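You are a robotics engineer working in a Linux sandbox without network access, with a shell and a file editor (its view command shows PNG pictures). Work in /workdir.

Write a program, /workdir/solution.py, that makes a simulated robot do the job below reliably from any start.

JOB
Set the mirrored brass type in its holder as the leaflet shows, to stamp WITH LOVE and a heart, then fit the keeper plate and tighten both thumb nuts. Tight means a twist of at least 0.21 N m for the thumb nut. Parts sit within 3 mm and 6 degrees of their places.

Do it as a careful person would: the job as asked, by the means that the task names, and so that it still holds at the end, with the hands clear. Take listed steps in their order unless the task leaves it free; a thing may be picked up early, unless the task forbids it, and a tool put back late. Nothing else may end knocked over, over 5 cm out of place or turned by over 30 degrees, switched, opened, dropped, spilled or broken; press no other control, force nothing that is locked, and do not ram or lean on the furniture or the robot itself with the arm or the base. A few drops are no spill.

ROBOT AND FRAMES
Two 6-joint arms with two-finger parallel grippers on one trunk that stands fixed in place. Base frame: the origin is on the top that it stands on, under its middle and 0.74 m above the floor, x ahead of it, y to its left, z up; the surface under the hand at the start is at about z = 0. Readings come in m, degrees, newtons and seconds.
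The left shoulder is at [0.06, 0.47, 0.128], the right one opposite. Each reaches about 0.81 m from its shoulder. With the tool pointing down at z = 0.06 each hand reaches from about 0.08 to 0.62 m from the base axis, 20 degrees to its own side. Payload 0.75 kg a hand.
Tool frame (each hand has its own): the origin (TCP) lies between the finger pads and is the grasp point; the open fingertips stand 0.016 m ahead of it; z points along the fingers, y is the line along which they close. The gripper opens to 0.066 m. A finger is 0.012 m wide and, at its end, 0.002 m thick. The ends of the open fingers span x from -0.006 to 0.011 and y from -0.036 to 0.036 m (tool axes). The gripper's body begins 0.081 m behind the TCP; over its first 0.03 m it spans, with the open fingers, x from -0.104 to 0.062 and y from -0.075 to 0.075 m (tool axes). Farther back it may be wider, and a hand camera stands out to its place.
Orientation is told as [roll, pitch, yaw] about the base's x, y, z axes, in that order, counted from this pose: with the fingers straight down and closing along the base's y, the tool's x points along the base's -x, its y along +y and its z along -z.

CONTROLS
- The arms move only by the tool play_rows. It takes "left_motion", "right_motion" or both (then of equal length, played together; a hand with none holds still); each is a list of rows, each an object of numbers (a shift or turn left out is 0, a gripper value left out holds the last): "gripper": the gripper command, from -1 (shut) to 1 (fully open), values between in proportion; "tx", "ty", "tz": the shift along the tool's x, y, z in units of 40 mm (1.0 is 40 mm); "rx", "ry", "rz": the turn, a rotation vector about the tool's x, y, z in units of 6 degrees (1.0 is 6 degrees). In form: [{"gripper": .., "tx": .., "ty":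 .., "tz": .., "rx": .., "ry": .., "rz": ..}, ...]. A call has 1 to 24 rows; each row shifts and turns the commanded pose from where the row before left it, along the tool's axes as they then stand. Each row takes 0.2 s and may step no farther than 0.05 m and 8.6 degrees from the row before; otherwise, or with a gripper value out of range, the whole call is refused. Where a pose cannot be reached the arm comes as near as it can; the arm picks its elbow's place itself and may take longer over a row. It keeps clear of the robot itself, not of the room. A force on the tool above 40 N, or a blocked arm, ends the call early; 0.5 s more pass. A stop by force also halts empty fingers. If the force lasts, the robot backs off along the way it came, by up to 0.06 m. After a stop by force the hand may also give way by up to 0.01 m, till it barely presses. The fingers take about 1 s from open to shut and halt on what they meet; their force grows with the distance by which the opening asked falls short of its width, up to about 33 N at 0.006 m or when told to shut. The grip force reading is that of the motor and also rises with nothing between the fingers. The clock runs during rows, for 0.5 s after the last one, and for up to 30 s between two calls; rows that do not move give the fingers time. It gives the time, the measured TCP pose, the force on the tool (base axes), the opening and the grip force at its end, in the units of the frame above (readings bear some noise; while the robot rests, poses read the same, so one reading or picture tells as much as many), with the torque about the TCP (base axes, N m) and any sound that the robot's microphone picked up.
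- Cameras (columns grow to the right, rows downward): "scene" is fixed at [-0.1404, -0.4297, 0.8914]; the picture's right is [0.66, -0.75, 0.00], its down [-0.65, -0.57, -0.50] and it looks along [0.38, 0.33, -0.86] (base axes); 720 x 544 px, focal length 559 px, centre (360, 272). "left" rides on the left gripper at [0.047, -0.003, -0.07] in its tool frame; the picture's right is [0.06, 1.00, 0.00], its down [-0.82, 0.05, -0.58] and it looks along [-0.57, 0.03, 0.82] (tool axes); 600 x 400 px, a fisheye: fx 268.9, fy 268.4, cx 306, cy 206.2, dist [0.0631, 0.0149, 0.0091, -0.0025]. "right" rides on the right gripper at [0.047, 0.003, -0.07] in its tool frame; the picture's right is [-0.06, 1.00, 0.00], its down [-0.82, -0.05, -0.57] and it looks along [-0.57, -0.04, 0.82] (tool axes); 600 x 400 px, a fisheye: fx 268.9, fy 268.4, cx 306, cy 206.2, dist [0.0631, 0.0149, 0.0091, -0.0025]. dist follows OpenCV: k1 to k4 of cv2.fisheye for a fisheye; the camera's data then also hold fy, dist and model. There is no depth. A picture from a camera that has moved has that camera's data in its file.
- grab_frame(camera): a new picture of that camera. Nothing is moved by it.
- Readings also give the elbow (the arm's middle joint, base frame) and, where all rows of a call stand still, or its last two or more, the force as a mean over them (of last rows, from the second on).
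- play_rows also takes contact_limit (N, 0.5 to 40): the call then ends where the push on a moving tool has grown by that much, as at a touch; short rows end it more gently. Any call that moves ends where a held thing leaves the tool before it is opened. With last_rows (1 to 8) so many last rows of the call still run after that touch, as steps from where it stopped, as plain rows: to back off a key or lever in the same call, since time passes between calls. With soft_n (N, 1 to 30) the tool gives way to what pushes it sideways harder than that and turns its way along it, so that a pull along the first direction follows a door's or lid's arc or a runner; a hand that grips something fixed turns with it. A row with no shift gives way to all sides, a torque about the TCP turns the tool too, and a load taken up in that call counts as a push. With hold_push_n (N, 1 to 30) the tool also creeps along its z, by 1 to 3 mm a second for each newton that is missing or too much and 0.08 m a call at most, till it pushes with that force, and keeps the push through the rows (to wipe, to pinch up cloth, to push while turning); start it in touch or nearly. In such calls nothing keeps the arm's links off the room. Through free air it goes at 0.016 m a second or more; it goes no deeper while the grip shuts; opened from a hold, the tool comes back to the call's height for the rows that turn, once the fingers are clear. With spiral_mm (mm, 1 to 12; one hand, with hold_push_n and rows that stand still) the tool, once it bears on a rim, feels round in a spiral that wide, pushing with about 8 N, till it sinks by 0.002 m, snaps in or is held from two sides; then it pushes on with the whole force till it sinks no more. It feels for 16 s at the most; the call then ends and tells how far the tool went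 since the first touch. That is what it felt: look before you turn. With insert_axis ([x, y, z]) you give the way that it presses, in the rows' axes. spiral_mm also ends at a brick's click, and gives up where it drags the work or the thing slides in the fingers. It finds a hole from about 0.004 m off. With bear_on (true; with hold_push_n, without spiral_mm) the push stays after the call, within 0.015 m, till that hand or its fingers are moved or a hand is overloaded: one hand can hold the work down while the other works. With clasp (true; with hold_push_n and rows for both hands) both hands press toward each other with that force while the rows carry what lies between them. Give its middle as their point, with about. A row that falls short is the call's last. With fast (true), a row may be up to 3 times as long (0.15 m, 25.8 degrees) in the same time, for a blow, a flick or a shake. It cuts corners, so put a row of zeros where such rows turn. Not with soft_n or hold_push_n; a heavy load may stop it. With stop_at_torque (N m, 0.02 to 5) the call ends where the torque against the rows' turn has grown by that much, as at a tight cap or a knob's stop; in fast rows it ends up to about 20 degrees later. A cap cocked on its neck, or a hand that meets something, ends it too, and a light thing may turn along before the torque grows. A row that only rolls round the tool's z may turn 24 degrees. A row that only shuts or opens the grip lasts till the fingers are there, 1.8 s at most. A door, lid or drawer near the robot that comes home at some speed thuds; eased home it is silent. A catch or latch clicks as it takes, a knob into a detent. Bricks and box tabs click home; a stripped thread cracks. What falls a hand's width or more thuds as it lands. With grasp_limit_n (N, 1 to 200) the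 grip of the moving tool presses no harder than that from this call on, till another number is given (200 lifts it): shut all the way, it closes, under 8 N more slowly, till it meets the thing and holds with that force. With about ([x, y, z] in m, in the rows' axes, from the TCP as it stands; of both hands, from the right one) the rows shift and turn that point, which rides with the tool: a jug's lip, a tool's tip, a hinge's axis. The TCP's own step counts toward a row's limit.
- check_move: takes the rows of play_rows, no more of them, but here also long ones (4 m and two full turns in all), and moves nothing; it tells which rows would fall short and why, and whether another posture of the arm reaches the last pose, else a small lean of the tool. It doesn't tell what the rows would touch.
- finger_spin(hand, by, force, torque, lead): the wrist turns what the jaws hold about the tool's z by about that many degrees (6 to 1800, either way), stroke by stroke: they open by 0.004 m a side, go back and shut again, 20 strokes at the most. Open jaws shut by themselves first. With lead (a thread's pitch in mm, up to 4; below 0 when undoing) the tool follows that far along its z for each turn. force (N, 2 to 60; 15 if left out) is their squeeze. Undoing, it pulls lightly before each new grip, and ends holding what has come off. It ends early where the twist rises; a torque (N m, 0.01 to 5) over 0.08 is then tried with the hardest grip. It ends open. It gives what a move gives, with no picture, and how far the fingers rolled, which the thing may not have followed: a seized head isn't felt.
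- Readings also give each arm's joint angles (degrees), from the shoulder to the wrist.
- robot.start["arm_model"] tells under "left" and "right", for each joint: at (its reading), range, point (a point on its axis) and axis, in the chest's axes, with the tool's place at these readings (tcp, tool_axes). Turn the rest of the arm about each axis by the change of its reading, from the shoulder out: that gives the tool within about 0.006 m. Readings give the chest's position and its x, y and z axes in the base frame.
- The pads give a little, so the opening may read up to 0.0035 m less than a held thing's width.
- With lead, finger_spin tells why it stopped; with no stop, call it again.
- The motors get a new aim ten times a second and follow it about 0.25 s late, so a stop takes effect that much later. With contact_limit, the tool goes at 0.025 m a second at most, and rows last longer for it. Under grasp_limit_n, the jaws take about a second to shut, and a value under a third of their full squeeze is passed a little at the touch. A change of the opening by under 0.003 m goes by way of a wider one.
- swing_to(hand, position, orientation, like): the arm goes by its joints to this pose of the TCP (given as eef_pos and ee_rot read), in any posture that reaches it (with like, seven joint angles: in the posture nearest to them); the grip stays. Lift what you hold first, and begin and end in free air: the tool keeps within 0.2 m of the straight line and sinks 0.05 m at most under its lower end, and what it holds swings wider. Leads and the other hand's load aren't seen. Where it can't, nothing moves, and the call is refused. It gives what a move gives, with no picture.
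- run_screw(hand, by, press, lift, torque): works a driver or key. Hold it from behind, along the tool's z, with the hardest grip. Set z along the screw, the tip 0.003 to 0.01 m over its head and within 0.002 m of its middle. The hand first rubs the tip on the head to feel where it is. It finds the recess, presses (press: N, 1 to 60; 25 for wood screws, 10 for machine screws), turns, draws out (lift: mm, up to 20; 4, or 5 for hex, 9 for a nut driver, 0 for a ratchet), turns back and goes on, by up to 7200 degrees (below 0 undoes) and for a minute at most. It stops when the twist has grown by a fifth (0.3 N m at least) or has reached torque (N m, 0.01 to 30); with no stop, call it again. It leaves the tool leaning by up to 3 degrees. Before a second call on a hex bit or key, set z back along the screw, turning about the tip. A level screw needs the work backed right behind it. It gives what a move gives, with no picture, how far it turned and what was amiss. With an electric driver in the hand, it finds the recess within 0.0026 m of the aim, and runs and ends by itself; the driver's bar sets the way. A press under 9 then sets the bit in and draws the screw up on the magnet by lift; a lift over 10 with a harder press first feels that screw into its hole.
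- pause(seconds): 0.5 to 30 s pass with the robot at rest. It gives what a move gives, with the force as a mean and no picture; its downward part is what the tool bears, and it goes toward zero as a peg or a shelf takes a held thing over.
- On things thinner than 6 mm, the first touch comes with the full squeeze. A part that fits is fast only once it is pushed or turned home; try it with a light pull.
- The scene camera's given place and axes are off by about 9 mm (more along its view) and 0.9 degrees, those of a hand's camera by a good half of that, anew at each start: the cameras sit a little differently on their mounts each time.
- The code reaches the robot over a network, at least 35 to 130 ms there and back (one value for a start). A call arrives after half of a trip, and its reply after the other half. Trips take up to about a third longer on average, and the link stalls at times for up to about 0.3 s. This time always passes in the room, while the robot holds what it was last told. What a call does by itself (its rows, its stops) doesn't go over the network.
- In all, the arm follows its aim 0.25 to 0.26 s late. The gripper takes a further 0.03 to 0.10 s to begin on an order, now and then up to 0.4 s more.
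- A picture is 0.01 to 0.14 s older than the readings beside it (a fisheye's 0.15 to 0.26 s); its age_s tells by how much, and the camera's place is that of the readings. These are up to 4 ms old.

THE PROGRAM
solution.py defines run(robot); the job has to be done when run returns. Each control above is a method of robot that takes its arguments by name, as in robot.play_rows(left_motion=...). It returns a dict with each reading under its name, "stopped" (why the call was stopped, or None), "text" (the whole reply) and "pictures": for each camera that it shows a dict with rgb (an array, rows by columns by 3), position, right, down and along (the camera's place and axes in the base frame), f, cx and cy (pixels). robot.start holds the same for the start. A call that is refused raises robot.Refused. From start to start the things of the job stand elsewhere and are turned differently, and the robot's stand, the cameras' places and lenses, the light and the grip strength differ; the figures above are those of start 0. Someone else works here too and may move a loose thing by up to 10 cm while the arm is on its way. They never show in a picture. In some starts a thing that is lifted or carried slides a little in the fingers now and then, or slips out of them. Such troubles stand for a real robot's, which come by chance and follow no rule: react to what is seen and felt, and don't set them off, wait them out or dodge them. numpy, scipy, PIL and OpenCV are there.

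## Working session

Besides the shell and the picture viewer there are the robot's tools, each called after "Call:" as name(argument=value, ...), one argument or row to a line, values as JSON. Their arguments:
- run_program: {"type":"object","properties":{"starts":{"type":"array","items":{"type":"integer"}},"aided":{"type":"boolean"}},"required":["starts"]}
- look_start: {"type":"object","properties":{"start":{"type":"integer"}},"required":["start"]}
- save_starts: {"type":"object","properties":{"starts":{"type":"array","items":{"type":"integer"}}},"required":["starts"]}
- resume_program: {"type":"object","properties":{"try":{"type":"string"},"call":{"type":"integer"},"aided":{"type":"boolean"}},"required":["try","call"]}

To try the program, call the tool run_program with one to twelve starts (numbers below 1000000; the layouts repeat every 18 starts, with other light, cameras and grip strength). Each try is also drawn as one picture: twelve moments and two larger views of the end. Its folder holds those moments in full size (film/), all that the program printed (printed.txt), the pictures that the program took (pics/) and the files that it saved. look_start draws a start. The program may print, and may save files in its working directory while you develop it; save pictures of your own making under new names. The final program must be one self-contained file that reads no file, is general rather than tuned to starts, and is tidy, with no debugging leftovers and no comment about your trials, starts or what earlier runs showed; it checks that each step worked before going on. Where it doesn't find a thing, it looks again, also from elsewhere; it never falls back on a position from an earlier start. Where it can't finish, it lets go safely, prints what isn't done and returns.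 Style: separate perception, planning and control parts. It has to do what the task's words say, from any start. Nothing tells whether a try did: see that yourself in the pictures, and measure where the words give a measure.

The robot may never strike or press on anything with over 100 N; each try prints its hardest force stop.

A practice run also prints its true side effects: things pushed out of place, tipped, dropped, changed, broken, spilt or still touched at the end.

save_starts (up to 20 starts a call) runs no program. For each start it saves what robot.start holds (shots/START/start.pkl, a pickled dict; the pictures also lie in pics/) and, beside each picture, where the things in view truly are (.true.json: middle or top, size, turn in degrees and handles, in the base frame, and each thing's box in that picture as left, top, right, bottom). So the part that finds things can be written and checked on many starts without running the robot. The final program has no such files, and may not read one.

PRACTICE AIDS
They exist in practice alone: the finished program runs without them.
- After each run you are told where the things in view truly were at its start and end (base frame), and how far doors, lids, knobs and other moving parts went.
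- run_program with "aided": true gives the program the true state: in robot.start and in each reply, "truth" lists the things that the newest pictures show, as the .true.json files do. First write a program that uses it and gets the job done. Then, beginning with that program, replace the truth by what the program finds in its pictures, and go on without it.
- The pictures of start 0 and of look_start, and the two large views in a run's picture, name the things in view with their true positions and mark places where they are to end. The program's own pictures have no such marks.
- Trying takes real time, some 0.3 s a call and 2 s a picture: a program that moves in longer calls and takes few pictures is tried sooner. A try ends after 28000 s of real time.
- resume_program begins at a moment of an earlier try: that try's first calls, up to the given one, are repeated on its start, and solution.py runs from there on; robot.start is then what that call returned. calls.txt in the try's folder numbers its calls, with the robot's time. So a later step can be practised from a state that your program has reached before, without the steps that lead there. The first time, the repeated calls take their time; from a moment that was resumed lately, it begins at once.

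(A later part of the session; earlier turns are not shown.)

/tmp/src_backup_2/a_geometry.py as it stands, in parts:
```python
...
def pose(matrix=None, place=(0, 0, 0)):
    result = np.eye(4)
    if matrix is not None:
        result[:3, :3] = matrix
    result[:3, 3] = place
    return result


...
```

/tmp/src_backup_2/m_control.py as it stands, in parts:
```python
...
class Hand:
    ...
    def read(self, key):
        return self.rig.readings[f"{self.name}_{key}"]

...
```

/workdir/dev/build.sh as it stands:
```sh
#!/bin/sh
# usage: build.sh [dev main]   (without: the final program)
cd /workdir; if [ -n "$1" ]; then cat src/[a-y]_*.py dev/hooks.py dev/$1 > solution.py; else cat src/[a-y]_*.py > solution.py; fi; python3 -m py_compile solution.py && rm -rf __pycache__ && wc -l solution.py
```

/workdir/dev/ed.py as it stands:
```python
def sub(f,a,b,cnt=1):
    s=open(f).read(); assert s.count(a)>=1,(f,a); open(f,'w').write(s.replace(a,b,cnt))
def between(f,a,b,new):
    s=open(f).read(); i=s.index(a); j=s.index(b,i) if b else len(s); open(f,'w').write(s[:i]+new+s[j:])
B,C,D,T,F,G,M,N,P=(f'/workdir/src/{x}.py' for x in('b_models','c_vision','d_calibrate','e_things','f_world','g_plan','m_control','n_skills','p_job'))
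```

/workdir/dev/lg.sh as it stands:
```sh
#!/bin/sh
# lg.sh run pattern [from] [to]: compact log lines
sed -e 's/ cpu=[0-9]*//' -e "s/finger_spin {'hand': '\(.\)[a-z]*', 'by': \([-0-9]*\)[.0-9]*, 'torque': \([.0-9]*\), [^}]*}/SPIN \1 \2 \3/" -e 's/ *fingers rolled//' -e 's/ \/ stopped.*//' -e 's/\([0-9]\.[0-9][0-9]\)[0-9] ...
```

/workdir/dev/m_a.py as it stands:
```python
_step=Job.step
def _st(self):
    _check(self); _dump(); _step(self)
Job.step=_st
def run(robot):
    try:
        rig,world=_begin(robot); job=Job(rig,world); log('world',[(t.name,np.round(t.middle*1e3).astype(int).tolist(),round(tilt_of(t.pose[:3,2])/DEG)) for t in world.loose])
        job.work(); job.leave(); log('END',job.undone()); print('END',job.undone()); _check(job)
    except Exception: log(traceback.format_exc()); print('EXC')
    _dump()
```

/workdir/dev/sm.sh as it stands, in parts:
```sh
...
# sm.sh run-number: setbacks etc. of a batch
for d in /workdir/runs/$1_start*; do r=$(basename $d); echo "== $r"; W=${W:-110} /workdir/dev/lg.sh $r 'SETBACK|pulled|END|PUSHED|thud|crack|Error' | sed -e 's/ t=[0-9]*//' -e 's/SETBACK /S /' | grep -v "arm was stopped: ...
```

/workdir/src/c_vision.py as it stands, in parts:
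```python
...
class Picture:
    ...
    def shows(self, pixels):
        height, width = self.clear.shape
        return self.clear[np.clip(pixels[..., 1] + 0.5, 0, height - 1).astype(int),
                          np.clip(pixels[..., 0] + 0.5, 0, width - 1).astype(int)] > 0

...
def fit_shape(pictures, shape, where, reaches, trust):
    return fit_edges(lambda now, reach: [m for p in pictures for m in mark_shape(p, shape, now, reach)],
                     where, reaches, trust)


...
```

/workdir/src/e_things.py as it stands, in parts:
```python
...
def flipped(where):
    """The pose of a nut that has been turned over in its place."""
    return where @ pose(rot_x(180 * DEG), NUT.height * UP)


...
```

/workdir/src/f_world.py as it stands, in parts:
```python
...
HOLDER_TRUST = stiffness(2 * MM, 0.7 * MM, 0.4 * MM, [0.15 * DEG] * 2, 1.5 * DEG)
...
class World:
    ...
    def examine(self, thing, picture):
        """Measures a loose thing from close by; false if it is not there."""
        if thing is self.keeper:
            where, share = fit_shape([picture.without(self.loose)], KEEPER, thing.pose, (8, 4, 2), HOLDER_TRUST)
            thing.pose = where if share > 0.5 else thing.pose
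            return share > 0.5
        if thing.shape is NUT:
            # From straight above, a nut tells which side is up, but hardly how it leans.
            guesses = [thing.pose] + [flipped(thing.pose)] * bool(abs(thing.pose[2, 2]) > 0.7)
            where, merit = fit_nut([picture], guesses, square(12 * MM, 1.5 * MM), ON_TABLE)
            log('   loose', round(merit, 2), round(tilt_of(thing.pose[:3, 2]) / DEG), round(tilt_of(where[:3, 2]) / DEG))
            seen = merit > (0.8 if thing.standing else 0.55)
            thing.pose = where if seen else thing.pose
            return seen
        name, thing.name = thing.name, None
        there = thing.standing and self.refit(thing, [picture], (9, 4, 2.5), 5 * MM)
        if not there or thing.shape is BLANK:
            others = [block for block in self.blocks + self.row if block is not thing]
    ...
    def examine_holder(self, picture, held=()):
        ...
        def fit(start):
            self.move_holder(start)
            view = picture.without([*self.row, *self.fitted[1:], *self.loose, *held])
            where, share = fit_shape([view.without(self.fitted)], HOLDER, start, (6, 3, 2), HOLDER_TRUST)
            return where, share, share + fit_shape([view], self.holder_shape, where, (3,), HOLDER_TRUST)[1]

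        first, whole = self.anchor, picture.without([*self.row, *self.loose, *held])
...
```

```bash
cd /workdir/dev; for s in 0 2 3 5 6 7 8 9 10 11 14 15; do echo "== $s"; W=150 ./lg.sh 030_start$s 'SCENARIO|DROPPED|SETBACK|inspect|loose|  nut \[|PUSHED|sits|pulled' | sed -e 's/ t=[0-9]*//' -e 's/H\[[^ ]* //' -e 's/K\[[^ ]* //' -e 's/pulled \[.* \([.0-9]* [.0-9]*\) *\].*/P \1/' -e 's/SETBACK /S /' -e 's/nut \[\([-. 0-9]*\)\].*/n \1/' -e 's/sits \[\(.*\) [-.0-9]* *\]/sits \1/' | tr '\n' ';' | cut -c1-1250; echo; done
```

```text
== 0
[68] SCENARIO 0;[71] loose 1.22 0 0;[82] DROPPED N[244,-26,40]-13/8 N[398,-253,15]-21/0;[82] S the nut has slipped out;[95] loose 1.3 0 0;[132] sits  0.3 -0.21 -3.06 -0.22 -0.18;[202] P 0.34 0.33;[204] SCENARIO 1;[209] loose 1.3 0 0;[221] DROPPED N[263,48,41]66/0 N[229,-173,41]-177/0;[221] S the nut has slipped out;[233] loose 1.27 0 0;[251] sits  0.26 0.47 -4.38 -0.34 -0.19;[317] pulled [0.3 0.3] 25.1;

== 2
[70] SCENARIO 2;[72] loose 1.26 0 0;[84] DROPPED N[327,36,15]7/180 N[384,-54,15]-55/0;[84] S the nut has slipped out;[100] inspect 1.3 [321.68 37.09 14.52] 180;[103] loose 1.35 180 180;[117] loose 1.14 90 90;[131] loose 1.31 0 0;[172] sits -0.5 2. -4.02 0.88 0.07 -0.1;[233] holder [-0.38 -2.24 -0.16 0.03 0.01 -0.53] 0.83 PUSHED 1.17 0;[238] P 0.35 0.45;[240] SCENARIO 3;[240] NO SCENARIO;[243] loose 1.3 0 0;[257] loose 1.48 0 0;[266] sits -0.35 -0.16 -4.58 0.88 0.88;[331] P 0.31 0.38;

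== 3
[52] S the left arm fell short;[79] inspect 0.14 [408.11 35.39 13.29] 52;[79] S the nut is not where it was;[90] SCENARIO 3;[90] NO SCENARIO;[92] loose 1.59 0 0;[106] loose 1.31 0 0;[110] S the right arm was stopped: stopped in row 8 (right hand): the held thing left the tool; the commanded pose is now the measured one;[111] S the nut has slipped out;[123] loose 1.32 0 0;[133] sits -0.2 -0.4 -3.73 -0.38 -0.25;[195] P 0.34 0.37;[197] SCENARIO 0;[201] loose 1.24 0 0;[212] DROPPED N[202,-102,41]68/0 N[194,99,41]118/0;[212] S the nut has slipped out;[224] loose 1.27 0 0;[235] sits -0.06 0.34 -4.57 0.53 0.67;[304] P 0.32 0.35;

== 5
[75] inspect 1.34 [195.46 182.11 9.91] 31;[78] loose 1.51 31 31;[89] SCENARIO 1;[91] loose 1.11 0 0;[103] DROPPED N[257,151,42]-59/0 N[393,4,15]-17/0;[103] S the nut has slipped out;[115] loose 1.28 0 0;[126] sits -0.39 -0. -4.36 0.11 -0.25;[193] P 0.4 ;[195] SCENARIO 3;[195] NO SCENARIO;[199] loose 1.35 0 0;[239] sits -0.31 -0.44 -3.86 -0.23 0.32;[300] P 0.3 0.35;

== 6
[66] SCENARIO 2;[69] loose 1.16 0 0;[82] DROPPED N[304,-57,15]-123/180 N[268,-413,7]113/0;[82] S the nut has slipped out;[100] inspect 1.17 [308.93 -54.27 14.5 ] 180;[103] loose 1.44 180 0;[117] loose 1.1 0 180;[120] loose 1.36 180 180;[134] loose 1.27 90 90;[147] loose 1.3 0 0;[159] sits -0.23 0.07 -4.46 -0.34 0.39;[226] P 0.31 0.31;[228] SCENARIO 0;[232] loose 1.54 0 0;[237] S the nut has slipped out;[249] loose 1.27 0 0;[260] sits -0.01 -0.07 -5.1 0.57 0.13;[328] P 0.34 0.31;

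== 7
[67] SCENARIO 3;[67] NO SCENARIO;[70] loose 1.27 0 0;[80] sits -0.46 -0.09 -4.68 -0.39 0.44;[156] P 0.39 0.35;[158] SCENARIO 1;[158] NO SCENARIO;[161] loose 1.22 0 0;[175] loose 1.14 0 0;[185] sits -0.45 0.39 -4.07 -0.2 0.44;[254] P 0.3 0.38;

== 8
[75] inspect 1.28 [ 445.52 -121.28 12.23] 42;[78] loose 1.23 42 42;[89] SCENARIO 0;[91] loose 1.15 0 0;[102] DROPPED N[431,30,15]-44/0 N[269,4,42]-52/0;[102] S the nut has slipped out;[116] loose 1.24 0 0;[128] sits -0.72 -0.05 -4.45 -0.51 0.26;[195] P 0.35 0.44;[197] SCENARIO 3;[197] NO SCENARIO;[201] loose 1.55 0 0;[215] loose 1.13 0 0;[225] sits -0.38 -0.47 -4.59 -0.54 0.15;[291] P 0.3 ;

== 9
[67] SCENARIO 1;[69] loose 1.14 0 0;[81] DROPPED N[221,162,42]132/0 N[356,-25,15]113/0;[81] S the nut has slipped out;[93] loose 1.4 0 0;[103] sits -0.4 0.11 -5.19 -0.21 -0.14 0.1;[166] P 0.31 0.33;[168] SCENARIO 0;[172] loose 1.29 0 0;[184] DROPPED N[202,173,41]105/0 N[205,-25,41]-17/0;[184] S the nut has slipped out;[196] loose 1.24 0 0;[207] sits  0.41 -0.11 -3.92 0.05 -0.21;[273] P 0.3 0.38;

== 10
[73] inspect 1.37 [134.08 346.08 14.48] 0;[74] SCENARIO 2;[76] loose 1.6 0 0;[89] DROPPED N[262,55,15]-69/180 N[178,-150,15]-21/0;[89] S the nut has slipped out;[105] inspect 1.44 [260.63 56.07 14.61] 180;[109] loose 1.3 180 180;[123] loose 0.97 90 90;[137] loose 1.22 0 0;[156] sits  0.12 0.4 -2.67 0.47 -1.4;[216] P 0.39 0.37;[218] SCENARIO 1;[218] NO SCENARIO;[221] loose 1.3 0 0;[236] loose 1.29 0 0;[248] sits  0.13 -0.72 -4.64 0.43 0.08;[317] P 0.3 0.39;

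== 11
[68] SCENARIO 3;[68] NO SCENARIO;[70] loose 1.09 0 0;[84] loose 1.1 0 0;[95] sits  0.02 -0.05 -5.55 -0.67 0.58;[162] P 0.32 0.37;[164] SCENARIO 2;[169] loose 1.29 0 0;[182] DROPPED N[252,172,41]-173/0 N[310,89,15]82/180;[182] S the nut has slipped out;[200] inspect 1.31 [311.44 88.01 14.54] 180;[203] loose 1.54 180 0;[218] loose 1.29 0 0;[228] sits  0.92 -0.16 -5.44 0.42 -0.12;[233] S the holder is not where it was;[291] inspect 1.11 [253.23 -53.38 41.14] 180;[291] S the nut does not sit on its stud;[295] loose 1.25 180 180;[309] loose 1.3 90 90;[322] loose 1.15 0 0;[333] sits  0.6 -0.77 -3.71 -0.27 0.92;[399] P 0.29 0.33;

== 14
[76] inspect 1.13 [449.13 -18.03 11.4 ] 41;[79] loose 1.4 41 41;[91] SCENARIO 2;[93] loose 1.57 0 0;[105] DROPPED N[151,-151,7]174/0 N[263,-335,7]141/0;[105] S the nut has slipped out;[117] loose 1.29 0 0;[127] sits  1.36 -1.54 -3.33 -0.13 -0.84;[193] pulled [0.29 0.32] 25.1;[195] SCENARIO 3;[195] NO SCENARIO;[198] loose 1.22 0 0;[204] holder [-1.86 0.7 0.09 0.03 0. 2.2 ] 0.68 PUSHED 1.29 0;[249] sits  0.31 0.84 -4.3 -2.82 -0.48;[316] S the holder is not where it was;[375] holder [ 0.29 0.95 -0.32 -0.09 -0.04 0.04] 0.7 PUSHED 1.3 0;[380] pulled [0.32 0.42] 25.3;

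== 15
[73] S keeper;[101] SCENARIO 3;[101] NO SCENARIO;[104] loose 1.36 0 0;[116] sits -0.04 0.95 -3.65 0.56 0.13;[185] P 0.32 0.31;[187] SCENARIO 0;[191] loose 1.2 0 0;[202] DROPPED N[165,13,33]119/0 N[170,-158,34]70/0;[202] S the nut has slipped out;[214] loose 1.17 0 0;[221] holder [-0.5 2.82 0.25 -0.06 -0.01 -0. ] 0.71 PUSHED 1.33 0;[226] sits  -0.57 0.78 -2.74 -0.94 -12.17;[229] S the nut sits askew in the fingers;[239] loose 1.33 0 0;[253] sits -0.13 -1.74 -3.47 -3.99 2.45;[315] P 0.3 0.31;
```

```bash
cd /workdir/dev; W=170 ./lg.sh 030_start11 'holder|nut \[' 219 300; echo; W=170 ./lg.sh 030_start14 'holder|nut |SETB|TRUTH' 190 384; cat h1.py; W=170 ./lg.sh 030_start3 '.' 48 90
```

```text
[224 t=398] holder [-0.26 0.29 -0.12 0.03 -0. -0.07] 0.84 1.49 0
[233 t=407] holder [-1.78 -0.3 0.05 0. -0.01 0.58] 0.27 0.84 0
[233 t=407] SETBACK the holder is not where it was
[285 t=485] holder [-1.71 -0.21 0.05 0. -0.01 0.29] 0.46 1.08 0
[285 t=485] nut [ 0.97 -1. ] [ 4.15 -0.09 12.85]

[195 t=346] TRUTH H[189,-40,26]-49/4 K[188,-41,32]-49/4 N[262,-125,46]145/4 N[263,-335,7]141/0
[198 t=352] approach nut nut False True [ 0.56 -0.03 0. -0. -0. -4.97]
[200 t=355] pick nut right ease 1.00 open 43 lean 0 err [-1.01 0.66 -0.95 -0.18 -0.21 -0.19]
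[204 t=362] nut held 1.41
[204 t=362] holder [-1.86 0.7 0.09 0.03 0. 2.2 ] 0.68 PUSHED 1.29 0
[204 t=362] nut held 1.41
[212 t=370] nut held 1.41
[212 t=370] holder [ 0.14 0.11 0.02 0.01 0.01 -0.03] 0.5 1.04 0
[212 t=370] nut held 1.43
[220 t=379] nut held 1.42
[220 t=379] holder [ 0. 0.17 0.08 0.02 0.01 -0.13] 0.76 1.36 0
[220 t=379] nut held 1.42
[226 t=386] nut held 1.41
[226 t=386] holder [ 0.04 0.03 0.02 0. 0.01 -0.08] 0.76 1.34 0
[226 t=386] nut held 1.41
[233 t=394] nut held 1.44
[233 t=394] holder [-0.16 0.03 0.06 0.02 0. -0.3 ] 0.77 1.37 0
[233 t=394] nut held 1.44
[239 t=401] nut held 1.38
[239 t=401] holder [-0.04 0.05 0.02 0. 0.01 -0.17] 0.76 1.38 0
[239 t=401] nut held 1.42
[245 t=408] nut held 1.37
[245 t=408] holder [ 0.32 0.06 0.08 0.02 0. -0.06] 0.87 1.46 0
[245 t=408] nut held 1.39
[249 t=412] nut held 1.32
[252 t=415] TRUTH H[189,-41,26]-49/4 K[188,-42,32]-49/4 N[262,-125,46]145/4 N[114,44,42]-150/4
[254 t=418] holder [ 0.09 -0.21 -0.29 -0.07 -0.02 0.31] 0.64 1.12 0
[254 t=418] nut [1.24 1. ] [-0.5 -0.54 0.01]
[316 t=534] holder [-0.75 -0. 0.03 0.01 0. 0.73] 0.14 0.35 0
[316 t=534] SETBACK the holder is not where it was
[317 t=534] TRUTH H[180,-47,26]-53/4 K[179,-48,31]-53/4 N[247,-136,44]141/4 N[111,43,36]-167/4
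[366 t=599] TRUTH H[180,-47,26]-53/4 K[179,-48,31]-53/4 N[247,-136,44]141/4 N[111,43,36]-167/4
[368 t=609] holder [-0.37 0.49 0.07 0.02 -0. -0.44] 0.33 0.9 0
[368 t=609] nut [1.25 1. ] [ 0.21 -0.28 -0.01]
[375 t=616] holder [ 0.29 0.95 -0.32 -0.09 -0.04 0.04] 0.7 PUSHED 1.3 0
[375 t=616] nut [1.12 1. ] [-0.16 -0.54 -0.01]
exec(open('/workdir/dev/env.py').read())
ims=[]
for a in sys.argv[1:]:
    run,n=a.split(':'); n=int(n); D=pickle.load(open(f'/workdir/runs/{run}/dump.pkl','rb'))
    class R: start=D['start']
    rig=Rig(R); p=getpic(run,n,rig); im=p.rgb.copy()
    cv2.putText(im,a,(3,15),0,.5,(255,255,255)); ims.append(im)
save('/tmp/m.png',grid(ims,2))
[48 t=66] TRUTH H[202,10,27]-90/0 K[290,10,23]-90/0 N[397,51,11]172/36 N[369,135,15]-73/0
[52 t=103] SETBACK the left arm fell short
[53 t=103] TRUTH H[202,10,27]-90/0 K[290,10,23]-90/0 N[397,51,11]172/36 N[369,135,15]-73/0
[58 t=109] keeper seen 0.84 [ 0.02 0.36 -0.32 -0.05 -0.07 0.01]
[60 t=113] approach keeper keeper False True [ 0.26 0.26 0.03 -0.02 0.02 -0. ]
[62 t=116] pick keeper left ease 1.00 open 58 lean 1 err [-1.22 0.44 -3.14 -0.34 -0.17 0.06]
[64 t=118] width -0.9 30.1
[67 t=122] held True [ 0. 0.17 0.63 0.34 -0. 0.14]
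[68 t=125] steer [ 0 0 24] [ 0.46 -0.04 23.31] [ 0.03 -0.24 0.02] -1.4
[69 t=127] steer [ 0 0 11] [ 0.58 -0.34 13.23] [-0.17 -0.34 -0.01] 0.5
[70 t=128] steer [0 0 1] [ 0.91 -0.71 3.15] [-0.27 -0.43 -0.05] 0.6
[73 t=131] TRUTH H[202,10,27]-90/0 K[203,9,33]-90/0 N[397,51,11]172/36 N[369,135,15]-73/0
[79 t=142] inspect 0.14 [408.11 35.39 13.29] 52
[79 t=142] SETBACK the nut is not where it was
[80 t=142] TRUTH H[202,10,27]-90/0 K[203,9,33]-90/0 N[432,7,7]178/0 N[369,135,15]-73/0
[89 t=160] seed [433.21 5.41 15. ] 0.9 1.39 [435.59 5.27 6.48] 0
[89 t=160] stock [('W', [354, -20, 23], 0), ('E', [350, -90, 23], 0), ('nut', [374, 133, 15], 0), ('nut', [436, 5, 6], 0)]
[90 t=160] TRUTH H[202,10,27]-90/0 K[203,9,33]-90/0 N[432,7,7]178/0 N[369,135,15]-73/0
[90 t=160] SCENARIO 3
[90 t=160] NO SCENARIO
```

```bash
cd /workdir/dev; W=130 ./lg.sh 030_start14 'stroke|pinch|pulled|STOP' 252 384; python3 h1.py 030_start14:254 030_start14:316 030_start11:233 030_start14:368
```

```text
[252 t=415] strokes right -75 150
[257 t=421] pinch [ 1.02 -1.96 -0.88] 26.9
[258 t=424] stroke False 225 0.07 26.9 5.4
[263 t=430] pinch [ 1.3 -1.76 -0.45] 26.7
[264 t=433] stroke False 224 0.08 26.7 4.8
[268 t=438] pinch [-0.4 -0.17 -1.4 ] 27.0
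[269 t=441] stroke False 224 0.01 27.0 4.1
[274 t=448] pinch [ 0.68 -0.83 -0.35] 26.4
[275 t=450] stroke False 225 0.08 26.3 3.5
[280 t=456] pinch [ 0.04 -0.1 -0.96] 25.9
[281 t=460] stroke False 224 0.09 26.1 2.9
[285 t=465] pinch [ 0.93 -0.59 0.45] 25.8
[286 t=468] stroke False 224 0.07 25.8 2.3
[291 t=474] pinch [ 0.93 -1.02 -0.5 ] 25.7
[292 t=477] stroke False 224 0.05 25.6 1.6
[297 t=483] pinch [1.53 0.16 0.36] 24.7
[298 t=486] stroke False 224 0.05 24.7 1.0
[302 t=491] pinch [ 1.81 0.38 -0.24] 24.3
[305 t=509] stroke False 223 0.07 23.6 0.4
[309 t=514] pinch [0.34 0.43 1.11] 25.2
[311 t=528] play_rows {'stop_at_torque': 0.1} STOP stopped in row 21 (right hand): the torque grew by the amount asked; the comman
[311 t=528] stroke True 173 -0.24 25.2 -0.1
[366 t=599] strokes right -75 150
[370 t=612] pinch [0.36 0.07 0.58] 25.8
[371 t=613] play_rows {'stop_at_torque': 0.1} STOP stopped in row 3 (right hand): the torque grew by the amount asked; the command
[371 t=613] stroke True 2 -0.07 25.0 -0.1
[378 t=620] pinch [-0.47 -0.41 1.55] 25.6
[380 t=622] pulled [0.32 0.42] 25.3
```

View /tmp/m.png

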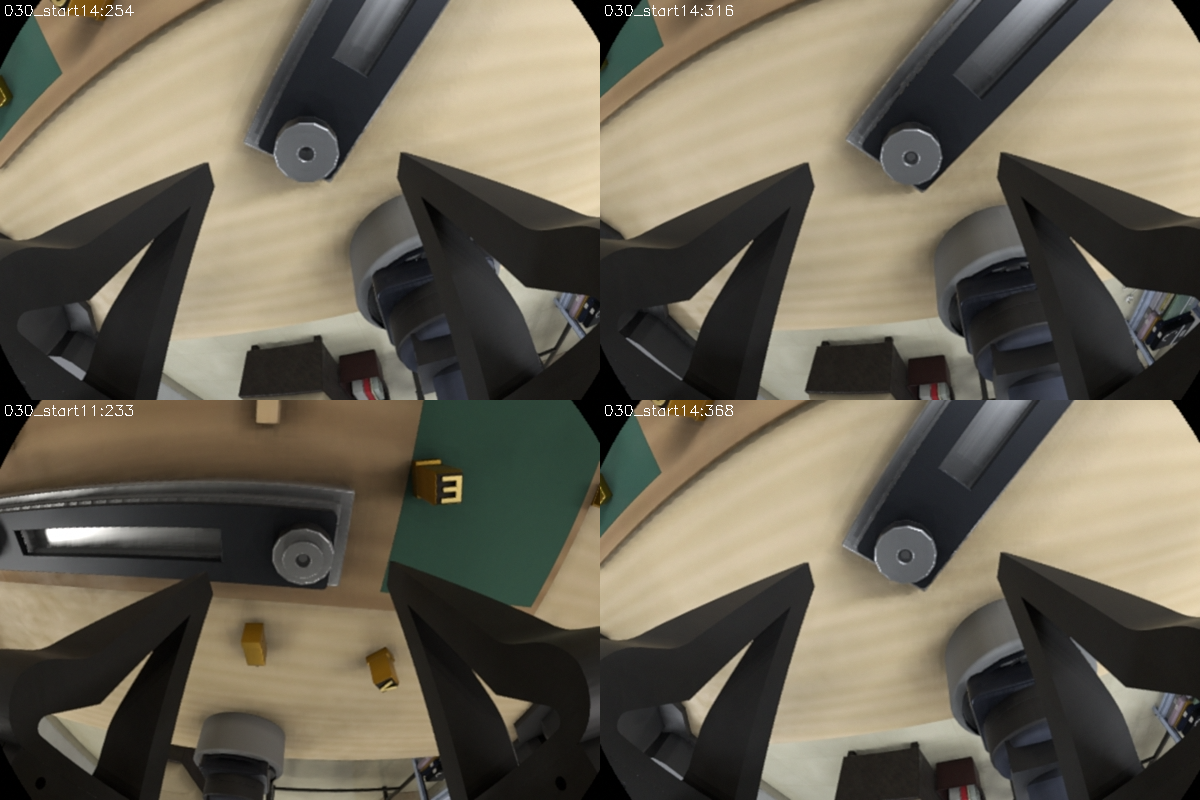

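```bash
cd /workdir/runs; cat 029_*/log.txt 030_*/log.txt | grep '  holder ' | sed 's/PUSHED/ /' | awk '{print $(NF-2), $(NF-1)}' | sort -n | awk '$1<0.48{printf "%s/%s ",$1,$2} END{print NR}'; echo; cat 029_*/log.txt 030_*/log.txt | grep '  holder ' | sed 's/PUSHED/ /' | awk '{print $(NF-1), $(NF-2)}' | sort -n | awk '$1<0.95{printf "%s/%s ",$1,$2} END{print NR}'; echo; cat 028_*/log.txt 029_*/log.txt 030_*/log.txt | grep '  stroke ' | awk '{print int($(NF-1)*2)/2}' | sort -n | uniq -c | tr '\n' ';'; echo;  grep '  stroke ' 02[89]_*/log.txt 030_*/log.txt | awk '$(NF-1)<24.6{print $1,$(NF-4),$(NF-3),$(NF-1),$NF}' | sed 's/.log.txt//' | tr '\n' ';'
```

```text
0.14/0.35 0.27/0.84 0.3/0.77 0.32/0.66 0.33/0.9 0.34/0.59 0.34/0.83 0.35/0.94 0.36/0.59 0.36/0.76 0.37/0.94 0.38/0.76 0.38/0.78 0.38/0.91 0.41/1.02 0.42/0.88 0.43/0.81 0.43/0.91 0.44/0.95 0.45/1.01 0.45/1.1 0.46/0.73 0.46/0.95 0.46/1.01 0.46/1.04 0.46/1.08 532

0.35/0.14 0.59/0.34 0.59/0.36 0.66/0.32 0.73/0.46 0.76/0.36 0.76/0.38 0.77/0.3 0.78/0.38 0.81/0.43 0.81/0.49 0.82/0.48 0.83/0.34 0.84/0.27 0.84/0.52 0.85/0.54 0.87/0.5 0.88/0.42 0.88/0.53 0.88/0.53 0.88/0.58 0.89/0.53 0.9/0.33 0.9/0.5 0.91/0.38 0.91/0.43 0.91/0.58 0.91/0.59 0.92/0.58 0.93/0.57 0.94/0.35 0.94/0.37 0.94/0.48 532

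      1 23.5;      2 24;    170 24.5;    378 25;     20 25.5;     14 26;     63 26.5;     32 27;
028_start36:[385 False 224 24.2 2.3;029_start51:[762 False 224 24.4 3.5;030_start14:[305 False 223 23.6 0.4;
```

```bash
cd /workdir/dev; python3 - <<'E'
exec(open('ed.py').read())
sub(F,'''            # From straight above, a nut tells which side is up, but hardly how it leans.
            guesses = [thing.pose] + [flipped(thing.pose)] * bool(abs(thing.pose[2, 2]) > 0.7)
''','''            # From straight above, a collar may give away a nut that is upside down; how it leans hardly shows.
            guesses = [thing.pose] + [flipped(thing.pose)] * (thing.standing and not thing.sure)
''')
sub(F,'''            return where, share, share + fit_shape([view], self.holder_shape, where, (3,), HOLDER_TRUST)[1]
''','''            total = share + fit_shape([view], self.holder_shape, where, (3,), HOLDER_TRUST)[1]
            return where, max(share, 0.47 * total), total  # the keeper may hide most of the holder's own edges
''')
E
grep -n "sure" ../src/*.py | cut -c1-170; ./build.sh m_a.py
```

```text
../src/b_models.py:12:    """Lower and upper corner of a box whose measures are given in millimetres."""
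../src/b_models.py:62:    The cue is a measure of colour that rises where a ray leaves the thing's outline. Sides of
../src/e_things.py:17:        self.sure = False  # whether it has been told from close by
../src/f_world.py:147:        """Measures a loose thing from close by; false if it is not there."""
../src/f_world.py:154:            guesses = [thing.pose] + [flipped(thing.pose)] * (thing.standing and not thing.sure)
../src/f_world.py:173:        thing.sure = lead > 0.5 or (thing.sure and thing.name == name)
../src/f_world.py:178:        """Measures the loose keeper in pictures that show both its ends; false if it is not there."""
../src/f_world.py:188:        """Measures the blocks next to a thing."""
../src/f_world.py:200:        """Measures the holder from close by, also if it has been pushed a little; false if it is not there."""
../src/f_world.py:221:        """Measures blocks in the slot by their letters; gives those that were not seen there."""
../src/f_world.py:222:        def measure(block):
../src/f_world.py:232:        return [block for block in blocks if block.shape is LETTER and not measure(block)]
../src/f_world.py:235:        """Measures a nut on its stud; false if it is not seen to sit square there."""
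../src/f_world.py:261:    """Measures how a thing sits in the fingers; false if it is not seen there."""
../src/g_plan.py:254:        """The Move that comes nearest to a planned tool pose now that the thing has been measured."""
../src/n_skills.py:88:        """Measures a thing from over it; gives the Move that fits what was seen, or None."""
../src/n_skills.py:141:    def measure_held(self, hand, picture):
../src/n_skills.py:142:        """Measures how the held thing sits in the fingers; false if it is not seen there."""
../src/n_skills.py:151:        """Carries the held thing over a pose and measures it there."""
../src/n_skills.py:153:        self.measure_held(hand, picture)
../src/n_skills.py:221:        """Carries the held thing over a seat, and measures both it and the holder."""
../src/n_skills.py:274:    def measure_row(self):
../src/n_skills.py:293:            misses = self.measure_row()
../src/n_skills.py:353:        """Puts the held nut on a stud. It is measured at each try, as a miss may tip it in the fingers."""
../src/n_skills.py:357:            if not self.measure_held(hand, self.present(hand, seat)) or tilt_of(-hand.held.tool[:3, 2]) > 20 * DEG:
../src/n_skills.py:362:            if self.measure_held(hand, hand.look()):
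../src/n_skills.py:378:        nut.pose, nut.sure = found.pose, True
../src/n_skills.py:382:        """Measures the holder and a nut from over its stud; false if the nut is not seen to sit square."""
../src/p_job.py:81:        if not nut.standing and not nut.sure:
../src/p_job.py:91:                return 0 if block.sure else 1
../src/p_job.py:94:            return 5 if block.sure else 4
../src/p_job.py:110:        log('approach', name, thing.name, thing.sure, bool(move), step_between(old, thing.pose)/([MM]*3+[DEG]*3))
../src/p_job.py:111:        if thing in world.blocks and thing.standing and not thing.sure:
../src/p_job.py:130:        block.sure = True
2703 solution.py
```

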